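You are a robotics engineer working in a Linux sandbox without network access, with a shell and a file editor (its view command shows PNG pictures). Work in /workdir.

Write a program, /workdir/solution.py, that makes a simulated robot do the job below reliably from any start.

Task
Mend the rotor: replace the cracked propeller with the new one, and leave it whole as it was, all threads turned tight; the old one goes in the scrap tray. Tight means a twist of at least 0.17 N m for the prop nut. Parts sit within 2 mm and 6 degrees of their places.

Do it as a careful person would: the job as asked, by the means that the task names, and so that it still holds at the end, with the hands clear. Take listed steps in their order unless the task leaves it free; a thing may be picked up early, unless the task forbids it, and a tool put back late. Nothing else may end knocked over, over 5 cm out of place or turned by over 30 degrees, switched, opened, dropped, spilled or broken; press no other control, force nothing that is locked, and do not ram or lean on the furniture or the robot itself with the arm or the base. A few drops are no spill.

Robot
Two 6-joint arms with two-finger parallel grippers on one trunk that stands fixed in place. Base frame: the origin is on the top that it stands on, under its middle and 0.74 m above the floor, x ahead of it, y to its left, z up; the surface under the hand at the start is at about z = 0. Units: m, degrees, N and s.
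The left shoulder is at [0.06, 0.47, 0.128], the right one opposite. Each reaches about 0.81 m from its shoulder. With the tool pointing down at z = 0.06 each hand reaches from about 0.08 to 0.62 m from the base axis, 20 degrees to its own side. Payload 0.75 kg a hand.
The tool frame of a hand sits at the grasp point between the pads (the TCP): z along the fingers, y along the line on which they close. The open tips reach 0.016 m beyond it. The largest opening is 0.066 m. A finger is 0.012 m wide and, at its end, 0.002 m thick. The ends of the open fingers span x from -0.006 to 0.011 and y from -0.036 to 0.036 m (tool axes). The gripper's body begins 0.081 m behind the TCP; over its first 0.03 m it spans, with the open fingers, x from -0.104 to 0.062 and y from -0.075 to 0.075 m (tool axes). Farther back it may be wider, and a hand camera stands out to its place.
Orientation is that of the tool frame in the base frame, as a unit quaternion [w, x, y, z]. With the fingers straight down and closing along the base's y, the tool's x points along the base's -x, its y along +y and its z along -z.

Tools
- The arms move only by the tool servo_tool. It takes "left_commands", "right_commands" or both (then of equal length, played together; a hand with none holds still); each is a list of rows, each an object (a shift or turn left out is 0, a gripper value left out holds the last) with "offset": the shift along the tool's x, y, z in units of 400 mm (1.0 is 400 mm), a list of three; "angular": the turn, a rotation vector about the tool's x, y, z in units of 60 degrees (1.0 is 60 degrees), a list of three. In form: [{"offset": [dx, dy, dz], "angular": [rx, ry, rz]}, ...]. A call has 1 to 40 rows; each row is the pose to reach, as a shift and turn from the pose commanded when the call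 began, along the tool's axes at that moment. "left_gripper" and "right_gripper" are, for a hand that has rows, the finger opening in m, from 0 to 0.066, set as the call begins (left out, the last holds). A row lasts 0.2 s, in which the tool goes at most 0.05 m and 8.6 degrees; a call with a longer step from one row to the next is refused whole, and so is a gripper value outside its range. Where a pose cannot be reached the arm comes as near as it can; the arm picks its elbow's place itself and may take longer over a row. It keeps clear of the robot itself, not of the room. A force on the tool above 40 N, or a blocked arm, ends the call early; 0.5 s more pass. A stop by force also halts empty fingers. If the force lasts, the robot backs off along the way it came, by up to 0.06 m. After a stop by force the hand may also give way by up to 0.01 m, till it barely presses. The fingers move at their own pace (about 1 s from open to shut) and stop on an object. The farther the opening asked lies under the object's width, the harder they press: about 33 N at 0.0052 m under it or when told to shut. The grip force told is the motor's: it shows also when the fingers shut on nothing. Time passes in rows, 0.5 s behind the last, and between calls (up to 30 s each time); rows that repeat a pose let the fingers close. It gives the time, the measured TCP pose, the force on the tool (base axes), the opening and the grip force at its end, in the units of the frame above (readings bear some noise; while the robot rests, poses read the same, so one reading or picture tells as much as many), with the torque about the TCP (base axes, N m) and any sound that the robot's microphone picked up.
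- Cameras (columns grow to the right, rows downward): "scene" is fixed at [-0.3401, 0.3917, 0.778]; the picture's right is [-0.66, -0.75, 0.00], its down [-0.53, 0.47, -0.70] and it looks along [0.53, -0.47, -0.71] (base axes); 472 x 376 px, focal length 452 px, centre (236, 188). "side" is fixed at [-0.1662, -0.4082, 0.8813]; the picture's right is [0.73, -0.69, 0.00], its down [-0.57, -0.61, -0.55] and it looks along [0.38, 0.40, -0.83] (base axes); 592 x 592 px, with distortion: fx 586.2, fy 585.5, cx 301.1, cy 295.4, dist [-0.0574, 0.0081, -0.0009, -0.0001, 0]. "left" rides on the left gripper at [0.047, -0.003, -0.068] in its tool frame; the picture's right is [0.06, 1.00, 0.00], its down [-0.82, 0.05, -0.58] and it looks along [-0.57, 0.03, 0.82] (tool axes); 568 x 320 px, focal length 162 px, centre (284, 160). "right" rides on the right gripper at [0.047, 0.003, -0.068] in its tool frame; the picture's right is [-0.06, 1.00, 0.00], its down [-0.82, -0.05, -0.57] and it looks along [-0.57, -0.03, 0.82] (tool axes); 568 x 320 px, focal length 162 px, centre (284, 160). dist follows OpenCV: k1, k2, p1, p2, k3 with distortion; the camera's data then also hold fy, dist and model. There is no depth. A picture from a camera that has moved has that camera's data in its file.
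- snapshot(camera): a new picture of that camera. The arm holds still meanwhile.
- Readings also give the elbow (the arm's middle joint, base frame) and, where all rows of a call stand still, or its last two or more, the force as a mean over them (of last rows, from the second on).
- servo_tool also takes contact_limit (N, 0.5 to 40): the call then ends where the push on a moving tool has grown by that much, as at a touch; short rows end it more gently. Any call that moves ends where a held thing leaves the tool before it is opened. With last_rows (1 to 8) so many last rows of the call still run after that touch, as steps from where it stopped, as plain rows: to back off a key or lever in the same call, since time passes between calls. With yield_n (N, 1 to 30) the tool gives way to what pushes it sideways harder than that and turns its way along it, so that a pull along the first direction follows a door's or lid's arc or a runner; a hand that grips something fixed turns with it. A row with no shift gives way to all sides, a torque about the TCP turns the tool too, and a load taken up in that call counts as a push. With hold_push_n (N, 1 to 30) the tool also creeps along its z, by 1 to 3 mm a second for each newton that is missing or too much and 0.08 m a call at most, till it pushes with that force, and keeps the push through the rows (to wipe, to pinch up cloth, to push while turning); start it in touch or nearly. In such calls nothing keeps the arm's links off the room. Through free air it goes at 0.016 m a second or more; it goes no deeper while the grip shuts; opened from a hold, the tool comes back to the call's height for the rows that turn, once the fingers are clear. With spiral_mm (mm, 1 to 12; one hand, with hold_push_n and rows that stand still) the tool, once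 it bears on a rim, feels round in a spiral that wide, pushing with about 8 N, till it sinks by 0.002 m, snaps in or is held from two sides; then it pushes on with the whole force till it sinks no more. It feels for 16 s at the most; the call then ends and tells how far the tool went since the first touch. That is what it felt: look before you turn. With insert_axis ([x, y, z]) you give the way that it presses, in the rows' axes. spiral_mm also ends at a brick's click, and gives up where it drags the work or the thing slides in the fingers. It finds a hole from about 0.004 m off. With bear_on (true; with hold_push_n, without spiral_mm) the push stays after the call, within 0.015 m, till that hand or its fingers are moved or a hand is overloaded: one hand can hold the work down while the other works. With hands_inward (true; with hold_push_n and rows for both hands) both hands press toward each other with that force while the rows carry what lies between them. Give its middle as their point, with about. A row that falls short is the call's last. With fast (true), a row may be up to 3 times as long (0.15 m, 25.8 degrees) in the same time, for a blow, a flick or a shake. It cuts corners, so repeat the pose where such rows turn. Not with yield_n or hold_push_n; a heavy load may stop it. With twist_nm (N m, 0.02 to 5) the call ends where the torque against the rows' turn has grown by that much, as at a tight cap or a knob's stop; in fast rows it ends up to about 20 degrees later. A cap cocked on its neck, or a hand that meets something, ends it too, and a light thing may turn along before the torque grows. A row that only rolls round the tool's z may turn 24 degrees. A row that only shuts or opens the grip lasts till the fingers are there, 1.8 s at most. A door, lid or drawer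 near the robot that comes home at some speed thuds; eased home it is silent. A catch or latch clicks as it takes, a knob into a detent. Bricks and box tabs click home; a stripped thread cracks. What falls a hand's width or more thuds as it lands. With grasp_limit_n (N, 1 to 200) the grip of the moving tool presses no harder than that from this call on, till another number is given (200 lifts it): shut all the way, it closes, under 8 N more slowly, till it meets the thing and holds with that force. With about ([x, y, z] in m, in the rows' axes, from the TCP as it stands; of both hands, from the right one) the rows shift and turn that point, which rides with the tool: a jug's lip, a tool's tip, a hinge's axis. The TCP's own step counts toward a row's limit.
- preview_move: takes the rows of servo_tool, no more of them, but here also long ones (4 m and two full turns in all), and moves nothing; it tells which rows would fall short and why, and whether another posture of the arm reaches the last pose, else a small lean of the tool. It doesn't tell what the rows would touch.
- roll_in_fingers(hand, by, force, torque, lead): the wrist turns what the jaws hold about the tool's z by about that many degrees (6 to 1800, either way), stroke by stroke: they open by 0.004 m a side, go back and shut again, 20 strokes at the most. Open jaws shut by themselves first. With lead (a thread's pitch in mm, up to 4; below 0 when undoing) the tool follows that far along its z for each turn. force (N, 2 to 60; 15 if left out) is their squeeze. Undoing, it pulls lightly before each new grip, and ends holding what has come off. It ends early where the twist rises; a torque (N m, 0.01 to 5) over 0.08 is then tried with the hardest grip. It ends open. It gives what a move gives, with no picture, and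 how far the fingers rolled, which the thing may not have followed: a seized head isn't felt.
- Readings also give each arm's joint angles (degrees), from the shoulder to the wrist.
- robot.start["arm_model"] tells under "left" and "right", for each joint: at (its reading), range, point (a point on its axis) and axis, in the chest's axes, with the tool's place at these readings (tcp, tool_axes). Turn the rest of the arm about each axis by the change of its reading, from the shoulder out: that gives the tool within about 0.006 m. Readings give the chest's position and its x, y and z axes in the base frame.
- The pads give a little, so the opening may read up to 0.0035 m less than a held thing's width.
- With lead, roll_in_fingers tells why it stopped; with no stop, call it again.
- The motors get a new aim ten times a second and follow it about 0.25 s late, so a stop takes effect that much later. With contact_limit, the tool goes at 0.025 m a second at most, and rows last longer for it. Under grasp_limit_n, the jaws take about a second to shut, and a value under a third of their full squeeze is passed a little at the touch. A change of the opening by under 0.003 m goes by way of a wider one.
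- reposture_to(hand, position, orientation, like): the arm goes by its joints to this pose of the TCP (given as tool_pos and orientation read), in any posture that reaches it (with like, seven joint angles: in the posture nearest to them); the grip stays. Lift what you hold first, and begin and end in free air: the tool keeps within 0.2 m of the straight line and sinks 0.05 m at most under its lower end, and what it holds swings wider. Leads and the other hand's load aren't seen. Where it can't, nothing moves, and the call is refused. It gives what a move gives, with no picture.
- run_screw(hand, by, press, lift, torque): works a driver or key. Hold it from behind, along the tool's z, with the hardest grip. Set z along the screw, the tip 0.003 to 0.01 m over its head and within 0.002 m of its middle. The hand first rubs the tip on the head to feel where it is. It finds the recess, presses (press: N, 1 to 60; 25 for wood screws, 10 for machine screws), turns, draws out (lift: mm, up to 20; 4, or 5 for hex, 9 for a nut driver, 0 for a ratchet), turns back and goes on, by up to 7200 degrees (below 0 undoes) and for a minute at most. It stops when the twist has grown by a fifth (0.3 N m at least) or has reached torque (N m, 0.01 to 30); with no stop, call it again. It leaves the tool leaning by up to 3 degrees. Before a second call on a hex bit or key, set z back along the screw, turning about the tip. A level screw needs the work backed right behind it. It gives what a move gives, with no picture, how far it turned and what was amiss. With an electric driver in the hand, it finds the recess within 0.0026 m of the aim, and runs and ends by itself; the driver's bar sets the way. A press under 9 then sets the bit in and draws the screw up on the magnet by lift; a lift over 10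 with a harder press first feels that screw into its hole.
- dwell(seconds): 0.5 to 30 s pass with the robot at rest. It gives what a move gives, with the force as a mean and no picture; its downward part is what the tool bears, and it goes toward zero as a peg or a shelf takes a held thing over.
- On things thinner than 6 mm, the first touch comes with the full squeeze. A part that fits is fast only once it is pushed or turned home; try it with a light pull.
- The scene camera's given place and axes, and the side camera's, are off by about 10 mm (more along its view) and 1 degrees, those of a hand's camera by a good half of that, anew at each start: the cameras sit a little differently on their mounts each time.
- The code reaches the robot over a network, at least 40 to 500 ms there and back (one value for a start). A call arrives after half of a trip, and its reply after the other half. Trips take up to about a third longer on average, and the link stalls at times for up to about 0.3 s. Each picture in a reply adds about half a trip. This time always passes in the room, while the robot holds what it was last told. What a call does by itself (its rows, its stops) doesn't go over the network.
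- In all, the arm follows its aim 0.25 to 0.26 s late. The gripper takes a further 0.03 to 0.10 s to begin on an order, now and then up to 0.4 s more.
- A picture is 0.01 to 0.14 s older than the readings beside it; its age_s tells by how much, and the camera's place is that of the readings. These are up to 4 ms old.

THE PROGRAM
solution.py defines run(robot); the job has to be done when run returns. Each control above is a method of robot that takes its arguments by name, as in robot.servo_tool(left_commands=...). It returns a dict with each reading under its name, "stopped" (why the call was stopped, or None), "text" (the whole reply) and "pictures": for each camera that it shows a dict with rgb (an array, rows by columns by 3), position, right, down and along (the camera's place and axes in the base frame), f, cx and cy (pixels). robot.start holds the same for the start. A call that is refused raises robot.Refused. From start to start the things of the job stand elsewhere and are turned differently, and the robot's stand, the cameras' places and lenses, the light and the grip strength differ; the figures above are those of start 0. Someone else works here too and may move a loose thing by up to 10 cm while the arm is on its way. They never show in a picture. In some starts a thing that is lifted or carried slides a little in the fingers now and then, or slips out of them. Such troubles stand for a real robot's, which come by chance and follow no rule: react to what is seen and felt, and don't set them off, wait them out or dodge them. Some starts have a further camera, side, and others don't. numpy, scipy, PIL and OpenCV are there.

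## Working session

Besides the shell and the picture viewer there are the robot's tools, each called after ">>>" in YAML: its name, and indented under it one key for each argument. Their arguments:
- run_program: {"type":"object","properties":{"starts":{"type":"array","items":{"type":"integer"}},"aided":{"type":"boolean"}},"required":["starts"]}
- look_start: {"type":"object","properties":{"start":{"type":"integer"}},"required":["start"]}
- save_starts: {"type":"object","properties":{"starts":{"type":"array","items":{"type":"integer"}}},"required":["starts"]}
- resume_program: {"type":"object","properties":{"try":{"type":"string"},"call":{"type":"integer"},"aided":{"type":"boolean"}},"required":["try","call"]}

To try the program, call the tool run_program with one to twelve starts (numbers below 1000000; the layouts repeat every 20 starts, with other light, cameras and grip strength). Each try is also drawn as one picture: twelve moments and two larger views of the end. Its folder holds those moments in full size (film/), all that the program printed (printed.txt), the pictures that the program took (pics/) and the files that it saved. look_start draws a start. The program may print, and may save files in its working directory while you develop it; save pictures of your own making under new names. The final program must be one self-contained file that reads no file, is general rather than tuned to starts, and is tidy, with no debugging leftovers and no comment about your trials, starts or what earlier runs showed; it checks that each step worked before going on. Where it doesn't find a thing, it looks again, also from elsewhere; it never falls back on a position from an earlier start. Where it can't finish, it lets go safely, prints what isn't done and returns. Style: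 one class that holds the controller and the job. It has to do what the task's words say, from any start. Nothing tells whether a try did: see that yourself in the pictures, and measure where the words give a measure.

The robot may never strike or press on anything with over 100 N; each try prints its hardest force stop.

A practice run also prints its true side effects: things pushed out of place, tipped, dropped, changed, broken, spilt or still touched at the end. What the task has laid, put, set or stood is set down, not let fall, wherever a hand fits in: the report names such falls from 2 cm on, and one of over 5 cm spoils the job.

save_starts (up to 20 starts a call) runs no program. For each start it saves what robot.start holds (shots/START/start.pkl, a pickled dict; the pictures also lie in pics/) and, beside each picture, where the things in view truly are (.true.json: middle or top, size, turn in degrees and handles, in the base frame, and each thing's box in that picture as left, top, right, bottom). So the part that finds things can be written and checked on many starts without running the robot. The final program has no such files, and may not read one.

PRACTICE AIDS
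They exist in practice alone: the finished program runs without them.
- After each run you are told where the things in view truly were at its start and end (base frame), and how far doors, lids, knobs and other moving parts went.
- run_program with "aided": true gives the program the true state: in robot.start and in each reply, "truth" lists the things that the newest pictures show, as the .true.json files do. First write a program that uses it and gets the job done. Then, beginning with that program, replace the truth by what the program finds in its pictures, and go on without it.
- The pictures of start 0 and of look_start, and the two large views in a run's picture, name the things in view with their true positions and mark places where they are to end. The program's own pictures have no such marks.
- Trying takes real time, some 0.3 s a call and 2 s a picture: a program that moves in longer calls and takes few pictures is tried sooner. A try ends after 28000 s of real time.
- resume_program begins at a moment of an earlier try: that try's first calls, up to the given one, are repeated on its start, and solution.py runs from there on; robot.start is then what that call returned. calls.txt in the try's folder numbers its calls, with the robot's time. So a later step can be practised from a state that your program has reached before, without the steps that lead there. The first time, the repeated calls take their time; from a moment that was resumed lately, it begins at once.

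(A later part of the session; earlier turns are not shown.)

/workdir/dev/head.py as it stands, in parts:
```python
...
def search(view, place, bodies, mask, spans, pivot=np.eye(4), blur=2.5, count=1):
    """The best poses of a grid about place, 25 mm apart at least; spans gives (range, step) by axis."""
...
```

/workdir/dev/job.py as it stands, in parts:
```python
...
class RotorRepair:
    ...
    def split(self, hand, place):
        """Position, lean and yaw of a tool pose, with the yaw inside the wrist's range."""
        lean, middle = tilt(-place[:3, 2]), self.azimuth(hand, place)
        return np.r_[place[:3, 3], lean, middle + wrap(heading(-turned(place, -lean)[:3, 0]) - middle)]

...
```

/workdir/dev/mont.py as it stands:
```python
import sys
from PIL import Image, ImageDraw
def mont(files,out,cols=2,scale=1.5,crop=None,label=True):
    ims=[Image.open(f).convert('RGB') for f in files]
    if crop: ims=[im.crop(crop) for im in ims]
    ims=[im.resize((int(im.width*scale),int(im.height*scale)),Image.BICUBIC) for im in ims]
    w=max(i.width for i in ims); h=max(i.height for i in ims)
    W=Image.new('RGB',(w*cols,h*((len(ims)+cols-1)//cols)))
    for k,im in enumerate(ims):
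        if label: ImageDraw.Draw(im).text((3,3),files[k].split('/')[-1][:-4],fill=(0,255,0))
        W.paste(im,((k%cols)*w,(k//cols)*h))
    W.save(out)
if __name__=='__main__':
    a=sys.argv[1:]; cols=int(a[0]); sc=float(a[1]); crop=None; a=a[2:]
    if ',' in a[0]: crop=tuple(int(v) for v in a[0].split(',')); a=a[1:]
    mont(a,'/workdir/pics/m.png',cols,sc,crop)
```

```bash
cd /workdir; sed -n '/fit_part new/,/fit_part prop w/p' runs/020_start4/log.txt | cut -c1-230 | tail -12;  sed -n '/fit_part new/,/fit_part prop w/p' runs/020_start5/log.txt | cut -c1-230 | tail -14; echo;  grep -E "grip |=====|approach" runs/020_start9/log.txt | cut -c1-200 | sed -n '/fit_part new/,$p'
```

```text
[203 284s] grip new propeller v036 [ 0.07  0.14 -0.12 -0.04 -0.15  0.1 ] 0.73 [1.   1.   1.   0.   0.   0.24 0.   0.8 ] depth 14.9 true(195,-242,180 y-136 t5)
[205 287s] grip new propeller v037 [-0.08 -0.26  0.13 -0.13 -0.05 -0.17] 0.78 [1.   1.   1.   0.   0.   0.49 0.   0.76] depth 15.1 true(194,-240,181 y-91 t1)
[207 292s] grip new propeller v038 [ 0.09  0.4  -0.28  0.35  0.08  0.2 ] 0.72 [1.   1.   1.   0.   0.   0.41 0.   0.67] depth 14.7 true(301,58,163 y-90 t1)
[209 295s]   settle right 2.3/1.6/0.6 0.8/2.4/0.3 0.5/1.3/0.4
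[209 295s]   over [  0.16   0.41 155.27  -0.33  -0.12  -0.27] true(301,60,162 y-91 t1)
[211 299s]   pushed [ -0.97   0.61 115.47  -0.34  -0.11  -0.34] F [-3. -7.  3.] Tz -0.02 w 31.9 j6 -22.9 true(300,60,123 y-91 t1) v039
[213 305s]   WIGGLED [ -1.83  -0.33 115.07   0.22   0.06   0.26] F [-4. -8. 10.] Tz 0.21 w 32.0 j6 -23.9 true(300,60,122 y-90 t1) v040
[215 311s]   WIGGLED [ -1.82  -0.37 114.97   0.06   0.03   0.42] F [-0. -1. 15.] Tz 0.18 w 32.0 j6 -24.0 true(300,60,122 y-90 t1) v041
[221 316s]   settle right 14.5/-42.6/1.2 7.7/-47.2/0.5 2.6/-48.5/1.8 0.4/-38.0/0.6 2.1/-32.4/0.7 0.3/-22.1/0.3
[223 318s] stand right v042 [302.12  57.82 139.14   0.09   0.19  -5.13] 0.87 [0.   0.   0.   0.77 0.98 0.79 0.   0.   0.89 0.   0.85 0.   1.  ]
[223 318s] inspect new propeller v042 [  0.02   0.04 111.96   0.08  -0.07   0.  ] 0.87 [1.   1.   0.   0.   0.77 1.   0.8 ] true(300,60,119 y-90 t0)
[223 318s] ===== fit_part prop washer
[198 282s] grip new propeller v034 [-0.07  0.15 -0.52  0.13  0.79 -0.45] 0.91 [0.97 1.   1.   0.   0.   0.84 0.   0.9 ] depth 13.1 true(313,-191,24 y-54 t2)
[200 285s] grip new propeller v035 [ 0.04  0.2  -2.37 -0.05 -0.12 -0.18] 0.72 [0.68 1.   1.   0.   0.   0.4  0.85 0.78] depth 10.7 true(319,-189,151 y-55 t2)
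[202 288s] grip new propeller v036 [-0.08 -0.28 -5.2  -0.21  0.35 -1.61] 0.63 [0.64 1.   1.   0.   0.   0.1  0.85 0.71] depth 5.5 true(203,-234,171 y-57 t2)
[204 293s] grip new propeller v037 [ 0.02  0.33 -0.49  0.48 -0.29 -0.02] 0.68 [0.62 1.   1.   0.   0.   0.1  0.52 0.84] depth 5.0 true(201,-244,176 y88 t1)
[206 297s] grip new propeller v038 [-0.04  0.01 -3.04 -0.18  0.28 -1.86] 0.66 [0.82 0.86 1.   0.   0.   0.46 1.   0.58] depth 2.0 true(197,-43,155 y86 t1)
[209 301s]   settle right 4.5/-5.3/3.6 2.2/-2.8/1.7 1.0/1.1/0.4 0.5/1.2/0.2
[209 301s]   over [  0.04   0.66 155.14   0.23  -0.06  -0.05] true(200,-39,161 y90 t1)
[211 305s]   pushed [  0.25   2.11 138.93   0.56  -0.21  -0.03] F [ 0.  2. 10.] Tz 0.03 w 31.8 j6 -24.0 true(200,-39,146 y89 t16) v039
[213 311s]   WIGGLED [  0.32   0.32 133.04   0.38  -0.19   0.54] F [-1. -5.  3.] Tz 0.03 w 31.8 j6 -24.5 true(200,-40,140 y90 t6) v040
[215 317s]   WIGGLED [  0.56   1.06 111.03   0.46  -0.42   0.71] F [ 0. -1. 13.] Tz 0.16 w 31.8 j6 -24.6 true(200,-40,119 y90 t0) v041
[219 321s]   settle right 3.7/-44.8/1.1 4.3/-38.7/0.3 1.2/-29.4/0.4 0.5/-19.7/0.4
[223 324s] stand right v042 [199.64 -44.17 143.8    0.31   0.21   1.66] 0.86 [0.   0.   0.   0.8  0.97 0.65 0.   0.   0.96 0.   1.   0.   1.  ]
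[223 324s] inspect new propeller v042 [ -0.01   0.03 112.47   0.27  -0.03  -0.02] 0.80 [1.   1.   0.   0.   0.8  0.99 0.66] true(200,-40,119 y90 t0)
[223 324s] ===== fit_part prop washer

[174 277s] ===== fit_part new propeller
[182 290s]   approach new propeller 2.26 [ 175.44 -230.08   23.45    0.38   -0.05    0.     -4.44]
[185 295s]   approach new propeller 2.07 [ 176.34 -229.85   24.18    0.01   -0.17    0.     -4.55]
[200 312s] grip new propeller v034 [-0.15  0.34  0.22  0.08  0.49 -0.14] 0.81 [1.   1.   0.88 0.   0.   0.52 1.   0.77] depth 13.9 true(177,-234,31 y177 t1)
[202 315s] grip new propeller v035 [ 0.03  0.23 -0.21  0.02  0.05  0.01] 0.79 [1.   1.   1.   0.   0.   0.4  0.79 0.83] depth 13.7 true(179,-229,160 y177 t1)
[204 317s] grip new propeller v036 [-0.04  0.04 -0.03  0.08  0.21 -0.02] 0.77 [1.   1.   0.88 0.   0.   0.41 0.8  0.78] depth 13.6 true(199,-245,175 y177 t1)
[206 321s] grip new propeller v037 [-0.05 -0.4   0.41 -0.09  0.1   0.08] 0.78 [0.97 1.   0.88 0.   0.   0.11 0.85 0.88] depth 14.0 true(202,-249,183 y-90 t1)
[208 326s] grip new propeller v038 [ 0.1   0.06 -0.08 -0.08 -0.41  0.  ] 0.69 [1.   1.   0.88 0.   0.   0.42 0.94 0.58] depth 14.0 true(202,8,163 y-90 t1)
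[222 344s] ===== fit_part prop washer
[230 357s]   approach prop washer 2.57 [321.45  87.28   3.44   0.    -0.     0.    30.  ]
[233 363s]   approach prop washer 2.12 [321.96  89.43  12.34  -0.02   0.05   0.    15.01]
[247 378s] grip prop washer v045 [-0.18  0.9  -0.02  2.53  0.04 -0.14] 0.88 [0.8  0.91] depth 5.7 true(318,82,23 y-61 t1)
[247 378s]   approach prop washer 0.86 [322.17  85.01  20.42   0.85   2.24  -0.   -43.26]
[247 378s]   approach prop washer 0.86 [322.17  85.01  20.42   0.85   2.24  -0.   -43.26]
[249 381s] grip prop washer v046 [-0.03  0.21 -0.42  0.21  0.22 -0.08] 0.91 [0.7 1. ] depth 5.2 true(321,78,154 y-60 t1)
[251 384s] grip prop washer v047 [-0.02 -0.01 -0.02 -0.14  0.21  0.02] 0.93 [0.84 0.97] depth 5.2 true(317,82,172 y-117 t3)
[253 387s] grip prop washer v048 [ 0.01 -0.03  0.09  0.14  0.09  0.01] 0.94 [0.86 0.97] depth 5.3 true(318,82,56 y-118 t2)
[253 387s]   approach prop washer 0.82 [321.55  84.6   20.77   1.31   2.5   -0.   -58.22]
[264 402s]   approach prop washer 2.12 [324.11  85.37   2.8    0.    -0.     0.    15.  ]
[267 407s]   approach prop washer 2.13 [323.73  88.63  12.2   -0.05   0.01   0.    15.01]
[281 423s] grip prop washer v052 [-0.23 -0.17 -0.05  1.75  0.67 -0.04] 0.88 [0.84 0.9 ] depth 5.4 true(319,82,24 y-132 t2)
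[281 423s]   approach prop washer 1.06 [322.    84.15  20.7    0.29   2.43  -0.   -57.99]
[281 423s]   approach prop washer 1.06 [322.    84.15  20.7    0.29   2.43  -0.   -57.99]
[283 426s] grip prop washer v053 [ 0.    0.21 -0.34  0.58  0.2  -0.13] 0.89 [0.68 0.99] depth 5.0 true(323,76,154 y-131 t2)
[285 429s] grip prop washer v054 [-0.06 -0.04  0.09  0.09  0.27 -0.14] 0.90 [0.73 0.97] depth 5.1 true(318,84,172 y156 t2)
[287 432s] grip prop washer v055 [ 0.06 -0.   -0.03 -0.21 -0.23  0.05] 0.85 [0.62 0.96] depth 5.1 true(319,83,57 y155 t2)
[287 432s]   approach prop washer 1.18 [322.09  84.21  20.96   0.55   2.88  -0.   -57.77]
[298 447s]   approach prop washer 2.12 [322.86  87.54   3.19   0.    -0.     0.    15.  ]
[301 452s]   approach prop washer 2.12 [322.92  90.07  12.07  -0.02  -0.02   0.    14.99]
[319 471s] grip prop washer v059 [-0.22  0.28  0.66  1.84  0.2   0.1 ] 0.87 [0.8 0.9] depth 5.7 true(318,83,22 y155 t2)
[321 474s] grip prop washer v060 [-0.01  0.24 -0.43  0.49  0.23  0.04] 0.95 [0.84 1.  ] depth 5.3 true(321,80,150 y156 t2)
[323 478s] grip prop washer v061 [ 0.05  0.04 -0.11  0.42 -0.2   0.05] 0.82 [0.69 0.87] depth 5.2 true(200,10,168 y69 t2)
[336 494s] ===== fit_nut prop nut
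[341 499s]   approach prop nut 0.68 [310.89 144.86   9.09  -0.    -0.     0.   -75.  ]
[343 501s]   approach prop nut 0.71 [312.93 146.    13.13   0.05   0.07  -0.   -74.99]
[357 517s] grip prop nut v068 [-0.02 -0.8   0.55 -1.52 -0.23  0.14] 0.95 [1.   0.92] depth 15.8 true(312,142,26 y121 t2)
[359 520s] grip prop nut v069 [-0.25  0.54 -0.72 -0.02  0.45 -0.25] 0.98 [1.   0.97] depth 15.0 true(317,136,159 y123 t2)
[362 526s] grip prop nut v070 [ 0.07 -0.47  0.98 -0.18  0.05  0.15] 0.95 [0.96 0.95] depth 16.0 true(200,10,175 y-76 t2)
```

```bash
cd /workdir; sed -n '176,188p' runs/020_start10/text.txt | cut -c1-200; echo; grep -n "pressed cracked" runs/020_start{2,7,8}/log.txt | cut -c1-150; sed -n '176,188p' runs/020_start2/text.txt | cut -c1-200; echo; sed -n '186,199p' runs/020_start0/text.txt | cut -c1-200; python3 dev/mont.py 2 1 runs/020_start0/v031.png runs/020_start0/v033.png runs/020_start10/v032.png runs/020_start10/v028.png
```

```text
176 snapshot {'camera': 'left'} None ['taken']
177 servo_tool {} 274.6 [358.3 213.5  67.2] F [ 1. -1.  3.] T [0.15 0.14 0.07] w 31.6 []
178 snapshot {'camera': 'left'} None ['taken']
179 servo_tool {} 276.4 [359.6 212.6  55.6] F [ 2. -1.  3.] T [0.11 0.1  0.07] w 31.6 []
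180 servo_tool {} 277.3 [360.2 212.4  43.8] F [ 1. -1.  4.] T [0.16 0.12 0.1 ] w 31.6 []
181 servo_tool {'hold_push_n': 3, 'insert_axis': [0.33768880633617393, -0.07965766258182463, 0.9378810835427113]} 282.0 [360.8 210.8  24.3] F [ 2. -0.  4.] T [-0.15 -0.07 -0.04] w 31.6 []
182 servo_tool {'left_gripper': 0.049} 283.1 [360.1 210.3  24.1] F [0. 0. 3.] T [-0.08 -0.1  -0.06] w 48.4 []
183 servo_tool {} 284.1 [350.8 214.1  24.3] F [ 5. -5. -4.] T [-0.15 -0.09 -0.1 ] w 48.7 []
184 servo_tool {} 285.0 [346.3 215.2  32.3] F [ 2. -2. -5.] T [-0.14 -0.1  -0.08] w 48.7 []
185 servo_tool {} 285.9 [345.7 213.5  42.2] F [ 3. -1. -4.] T [-0.15 -0.08 -0.08] w 48.7 []
186 servo_tool {} 286.9 [345.7 214.6  49.9] F [ 1. -0. -5.] T [-0.17 -0.08 -0.09] w 48.7 []
187 servo_tool {'left_gripper': 0.066} 288.6 [351.1 208.2 194.8] F [ 0.  0. -4.] T [-0.13 -0.11 -0.05] w 65.7 []
188 servo_tool {'left_gripper': 0.066} 290.9 [255.3 397.3 284. ] F [ 4. -3.  3.] T [-0.04 -0.18 -0.02] w 65.7 []

runs/020_start2/log.txt:95:[181 310s] pressed cracked propeller [356.18 208.54   5.45  -0.01  -1.57 -88.31] F [-1.  0. 12.] Tz 0.14 w 32.1 j6 52.1
runs/020_start7/log.txt:91:[156 239s] pressed cracked propeller [261.72 209.68   6.45   0.07  -1.28 -91.57] F [ 1. -1.  4.] Tz 0.07 w 31.7 j6 60.9
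runs/020_start8/log.txt:91:[158 265s] pressed cracked propeller [305.53 260.65   3.95   0.22  -0.8  -92.11] F [ 1. -2.  6.] Tz 0.02 w 32.0 j6 39.2
176 snapshot {'camera': 'left'} None ['taken']
177 servo_tool {} 302.4 [357.1 208.3  69.2] F [ 0. -1.  3.] T [0.12 0.13 0.05] w 32.1 []
178 snapshot {'camera': 'left'} None ['taken']
179 servo_tool {} 304.4 [357.5 210.5  56.1] F [ 1. -1.  3.] T [0.08 0.15 0.04] w 32.1 []
180 servo_tool {} 305.5 [356.2 210.   50.1] F [ 2. -1.  3.] T [0.15 0.11 0.  ] w 32.1 []
181 servo_tool {'hold_push_n': 3, 'insert_axis': [0.19245471650024382, 0.038233040196012126, 0.9805607664669137]} 310.4 [356.9 208.8  22.7] F [-1.  0. 12.] T [0.33 0.25 0.14] w 32.1 []
182 servo_tool {'left_gripper': 0.049} 311.6 [356.6 206.3  22.9] F [ 0. -3. 11.] T [0.3  0.13 0.03] w 48.5 []
183 servo_tool {} 312.8 [350.5 209.7  22.4] F [ 7. -7.  1.] T [-0.08 -0.12 -0.09] w 48.7 []
184 servo_tool {} 313.9 [344.3 209.7  26.8] F [ 7. -6. -3.] T [-0.12 -0.09 -0.02] w 48.8 []
185 servo_tool {} 315.1 [342.6 210.2  34.1] F [ 1. -2. -5.] T [-0.13 -0.14 -0.05] w 48.8 []
186 servo_tool {} 316.1 [344.  210.1  42.3] F [-1.  0. -5.] T [-0.11 -0.18 -0.06] w 48.8 []
187 servo_tool {} 317.2 [346.3 208.3  51.8] F [ 0.  0. -5.] T [-0.11 -0.12 -0.03] w 48.8 []
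188 servo_tool {'left_gripper': 0.066} 319.1 [350.9 204.7 189.1] F [ 0. -0. -4.] T [-0.06 -0.13  0.  ] w 65.9 []

186 servo_tool {} 293.5 [ 144.3 -239.3   21.2] F [-0.  1.  4.] T [-0.2   0.01 -0.01] w 46.0 []
187 servo_tool {} 294.4 [ 144.2 -240.4   18.9] F [0. 1. 3.] T [-0.24  0.08 -0.07] w 46.0 []
188 servo_tool {'hold_push_n': 2, 'insert_axis': [0.09805086822341597, 0.019588101024684407, 0.9949886097533389]} 297.2 [ 144.6 -240.2   14.7] F [-0. -1. 11.] T [-0.47  0.1  -0.08] w 46.0 []
189 servo_tool {'grasp_limit_n': 200, 'right_gripper': 0.0} 298.2 [ 145.3 -241.5   14.7] F [0. 0. 1.] T [-0.14  0.07 -0.03] w 38.1 ['stopped in row 1 (right hand): the force on the tool passed its lim
190 servo_tool {'right_gripper': 0.046} 299.3 [ 144.5 -241.3   14.7] F [-2.  0. -1.] T [ 0.05 -0.06  0.03] w 46.2 []
191 servo_tool {} 300.2 [ 143.1 -245.2   22.6] F [ 0.  0. -6.] T [ 0.19 -0.03  0.03] w 46.2 []
192 servo_tool {} 301.1 [ 144.6 -241.9   23.6] F [ 1. -2. -2.] T [-0.22  0.09 -0.07] w 46.2 []
193 servo_tool {} 302.1 [ 145.4 -238.9   23.7] F [-0. -1.  1.] T [-0.21  0.1  -0.04] w 46.2 []
194 servo_tool {} 303.0 [ 145.9 -237.    22.8] F [-1. -2.  3.] T [-0.23  0.04  0.04] w 46.2 []
195 servo_tool {} 303.9 [ 145.  -238.1   20.2] F [-1. -3.  1.] T [ 0.18 -0.05  0.04] w 46.2 []
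196 servo_tool {} 304.9 [ 145.  -240.2   17.9] F [-1. -3.  0.] T [0.23 0.02 0.02] w 46.2 []
197 servo_tool {'hold_push_n': 2, 'insert_axis': [0.10505055471371688, 0.02201542450124745, 0.9942231651085033]} 307.6 [ 145.2 -239.1   14.4] F [-1. -3. 14.] T [-0.04  0.3   0.  ] w 45.7 []
198 servo_tool {'grasp_limit_n': 200, 'right_gripper': 0.0} 308.7 [ 145.3 -238.3   14.4] F [-1. -1. 16.] T [-0.36  0.2  -0.02] w 31.9 []
199 servo_tool {} 309.6 [ 142.9 -244.5   15.1] F [-1. -2. -6.] T [ 0.16 -0.11  0.07] w 31.9 []
```

View /workdir/pics/m.png

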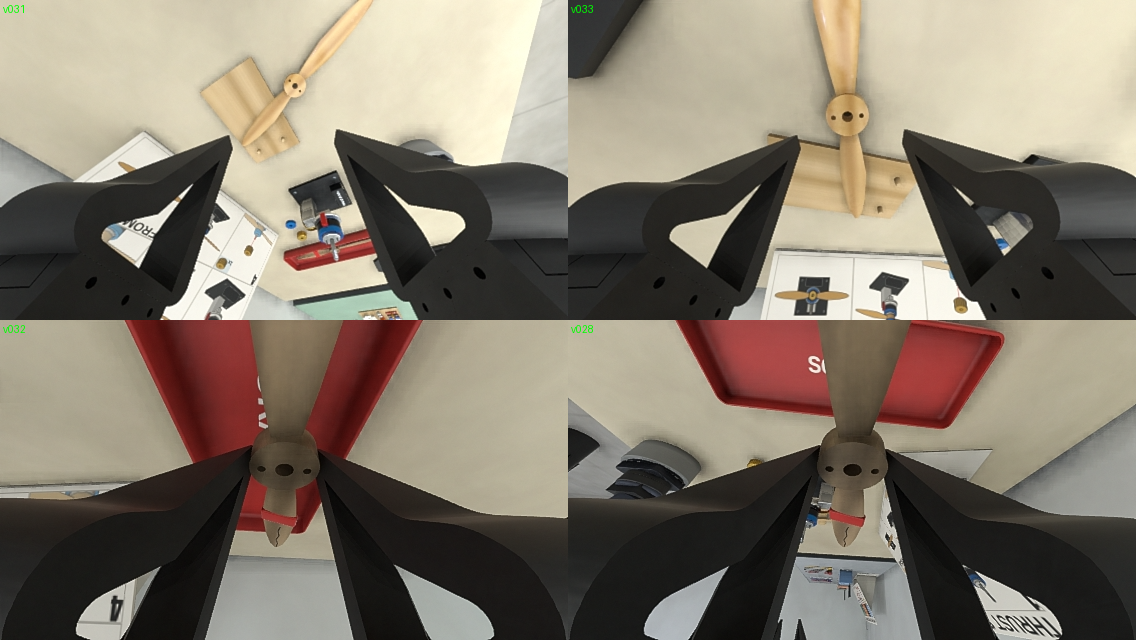

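```bash
cd /workdir; cat > dev/depths.py <<'EOF'
import sys,re,glob
for d in sys.argv[1:]:
    out=[]
    for l in open(d+'/log.txt'):
        if '=====' in l: out.append('|'+l.split('=====')[1].split()[0][:3]+l.split()[-1][:2]+':')
        m=re.search(r'depth (-?[\d.]+)',l)
        if m: out.append('%.0f'%float(m.group(1)))
        if 'MISHAP' in l: out.append('MISHAP')
        if 'left the tool' in l: out.append('LEFT')
        if 'thud' in l: out.append('THUD')
    print(d.split('/')[-1],' '.join(out)[:330])
EOF
python3 dev/depths.py runs/020_start{0,2,4,5,6,8,9,10,11}
```

```text
020_start0 |remnu: 15 16 |remwa: 8 8 8 |scrpr: 13 10 10 9 9 10 10 10 |fitpr: 13 13 13 13 14 |fitwa: 8 8 8 |fitnu: 18 18 18
020_start2 |remnu: 12 12 |remwa: 7 7 6 6 |scrpr: 11 11 11 11 11 12 12 12 |fitpr: 13 13 13 13 9 |fitwa: 7 3 3 |fitnu: 17 15 16
020_start4 |remnu: 15 15 |remwa: 9 8 8 |scrpr: 13 13 13 13 13 14 14 13 |fitpr: 16 15 15 15 15 |fitwa: 8 8 9 |fitnu: 18 18 18
020_start5 |remnu: 15 15 |remwa: 8 7 7 |scrpr: 12 12 12 12 12 12 12 12 |fitpr: 13 11 6 5 2 |fitwa: 7 7 7 |fitnu: 17 17 17
020_start6 |remnu: 14 14 |remwa: 8 7 7 |scrpr: 12 12 12 12 12 12 12 12 |fitpr: 13 13 13 13 14 |fitwa: 7 7 7 |fitnu: 17 17 17
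020_start8 |remnu: 13 13 |remwa: 8 8 8 |scrpr: 12 12 12 12 12 13 13 13 |fitpr: 13 14 13 13 13 |fitwa: 7 7 7 |fitnu: 18 17 18
020_start9 |remnu: 13 13 |remwa: 6 6 6 |scrpr: 11 11 12 12 11 11 11 8 |fitpr: 14 14 14 14 14 |fitwa: 6 5 5 5 5 5 5 5 6 5 5 |fitnu: 16 15 16
020_start10 |remnu: 14 14 |remwa: 8 8 6 |scrpr: MISHAP |scrpr: 12 12 12 12 12 12 12 12 13 |fitpr: 12 12 12 12 12 |fitwa: 7 7 8 |fitnu: 17 17 17
020_start11 |remnu: 14 14 |remwa: 8 8 8 |scrpr: 13 13 13 13 13 13 13 12 |fitpr: 11 11 11 12 12 |fitwa: 8 8 8 |fitnu: 18 18 18
```

```bash
cd /workdir; sed -n '125,136p' runs/020_start10/text.txt | cut -c1-200; sed -n '153,161p' runs/020_start10/text.txt | cut -c1-200; grep -h "left the tool\|thud" runs/0{16,17,18,19,20}_*/text.txt | cut -c1-260 | head
```

```text
125 servo_tool {} 211.6 [302.  -44.  132.5] F [  6. -14.   2.] T [0.15 0.04 0.01] w 46.2 []
126 servo_tool {'grasp_limit_n': 3, 'left_gripper': 0.0} 214.0 [301.2 -43.9 132.6] F [  6. -14.   2.] T [ 0.14  0.1  -0.02] w 32.4 []
127 servo_tool {'hold_push_n': 8, 'insert_axis': [0.21126888264776658, -0.086049244335127, 0.9736328809023023]} 216.7 [300.5 -43.9 125.4] F [ 3. -9.  9.] T [ 0.26  0.24 -0.04] w 32.7 []
128 servo_tool {'grasp_limit_n': 200, 'left_gripper': 0.0} 218.2 [300.4 -43.9 125.7] F [ 4. -7.  8.] T [0.23 0.23 0.01] w 31.8 []
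129 servo_tool {} 219.1 [300.1 -44.  129.1] F [-2.  3.  0.] T [-0.3  -0.06  0.  ] w 31.7 []
130 servo_tool {} 220.6 [300.7 -42.5 142.9] F [-4.  8.  3.] T [-0.15 -0.07  0.03] w 7.7 []
131 servo_tool {} 221.6 [300.8 -42.6 142.9] F [ -6.  12. -10.] T [-0.39 -0.25 -0.03] w 7.7 []
132 servo_tool {} 222.5 [300.9 -42.7 142.9] F [ -6.  11. -16.] T [-0.39 -0.41 -0.04] w 7.7 []
133 servo_tool {} 223.4 [300.9 -42.7 142.9] F [ -5.  11. -19.] T [-0.38 -0.52 -0.06] w 7.7 []
134 servo_tool {} 224.4 [300.9 -42.8 142.9] F [ -6.  12. -25.] T [-0.37 -0.52 -0.11] w 7.7 []
135 servo_tool {'left_gripper': 0.049} 225.7 [299.  -45.5 149.8] F [-1.  3. -5.] T [-0.15 -0.12 -0.04] w 48.9 []
136 servo_tool {} 226.6 [299.6 -40.9 155.1] F [ 0. -0. -4.] T [-0.17 -0.14  0.04] w 48.9 []
153 servo_tool {'grasp_limit_n': 200, 'left_gripper': 0.0} 248.1 [300.1 -44.4 125.9] F [ 0. -3.  3.] T [ 0.    0.05 -0.04] w 31.6 []
154 servo_tool {} 249.1 [299.9 -44.  131.6] F [-2.  5.  0.] T [-0.21 -0.19  0.01] w 31.6 []
155 servo_tool {} 250.0 [300.1 -43.9 141.4] F [-4.  8. -4.] T [-0.18 -0.08 -0.06] w 31.6 []
156 servo_tool {} 250.9 [300.  -43.6 147.7] F [-3.  7. -5.] T [-0.22 -0.12 -0.02] w 31.6 []
157 servo_tool {} 251.9 [300.2 -44.1 156.4] F [-5. 12. -4.] T [-0.14 -0.05  0.01] w 31.6 []
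158 servo_tool {} 252.8 [300.2 -43.9 163.2] F [-5. 11. -4.] T [-0.19 -0.06  0.04] w 31.6 []
159 servo_tool {} 253.9 [301.1 -45.4 169.7] F [-4.  9. -2.] T [-0.12  0.05  0.  ] w 31.6 []
160 servo_tool {} 255.1 [299.2 -44.4 174.1] F [-4.  9. -2.] T [-0.14 -0.11  0.03] w 31.6 []
161 snapshot {'camera': 'left'} None ['taken']
257 servo_tool {} 367.8 [195.9  15.5 208.7] F [ 3. 12.  6.] T [-0.2   0.12 -0.02] w 0.0 ['heard: thud', 'stopped in row 17 (right hand): the held thing left the tool; the commanded pose is now the measured one']
258 servo_tool {'right_gripper': 0.046} 369.7 [196.5  14.8 207.9] F [2. 7. 2.] T [-0.08 -0.01 -0.04] w 45.4 ['heard: thud']
259 servo_tool {} 370.6 [196.9  13.7 209.6] F [-0. -1. -4.] T [ 0.21 -0.11 -0.04] w 45.4 ['heard: thud, thud']
```

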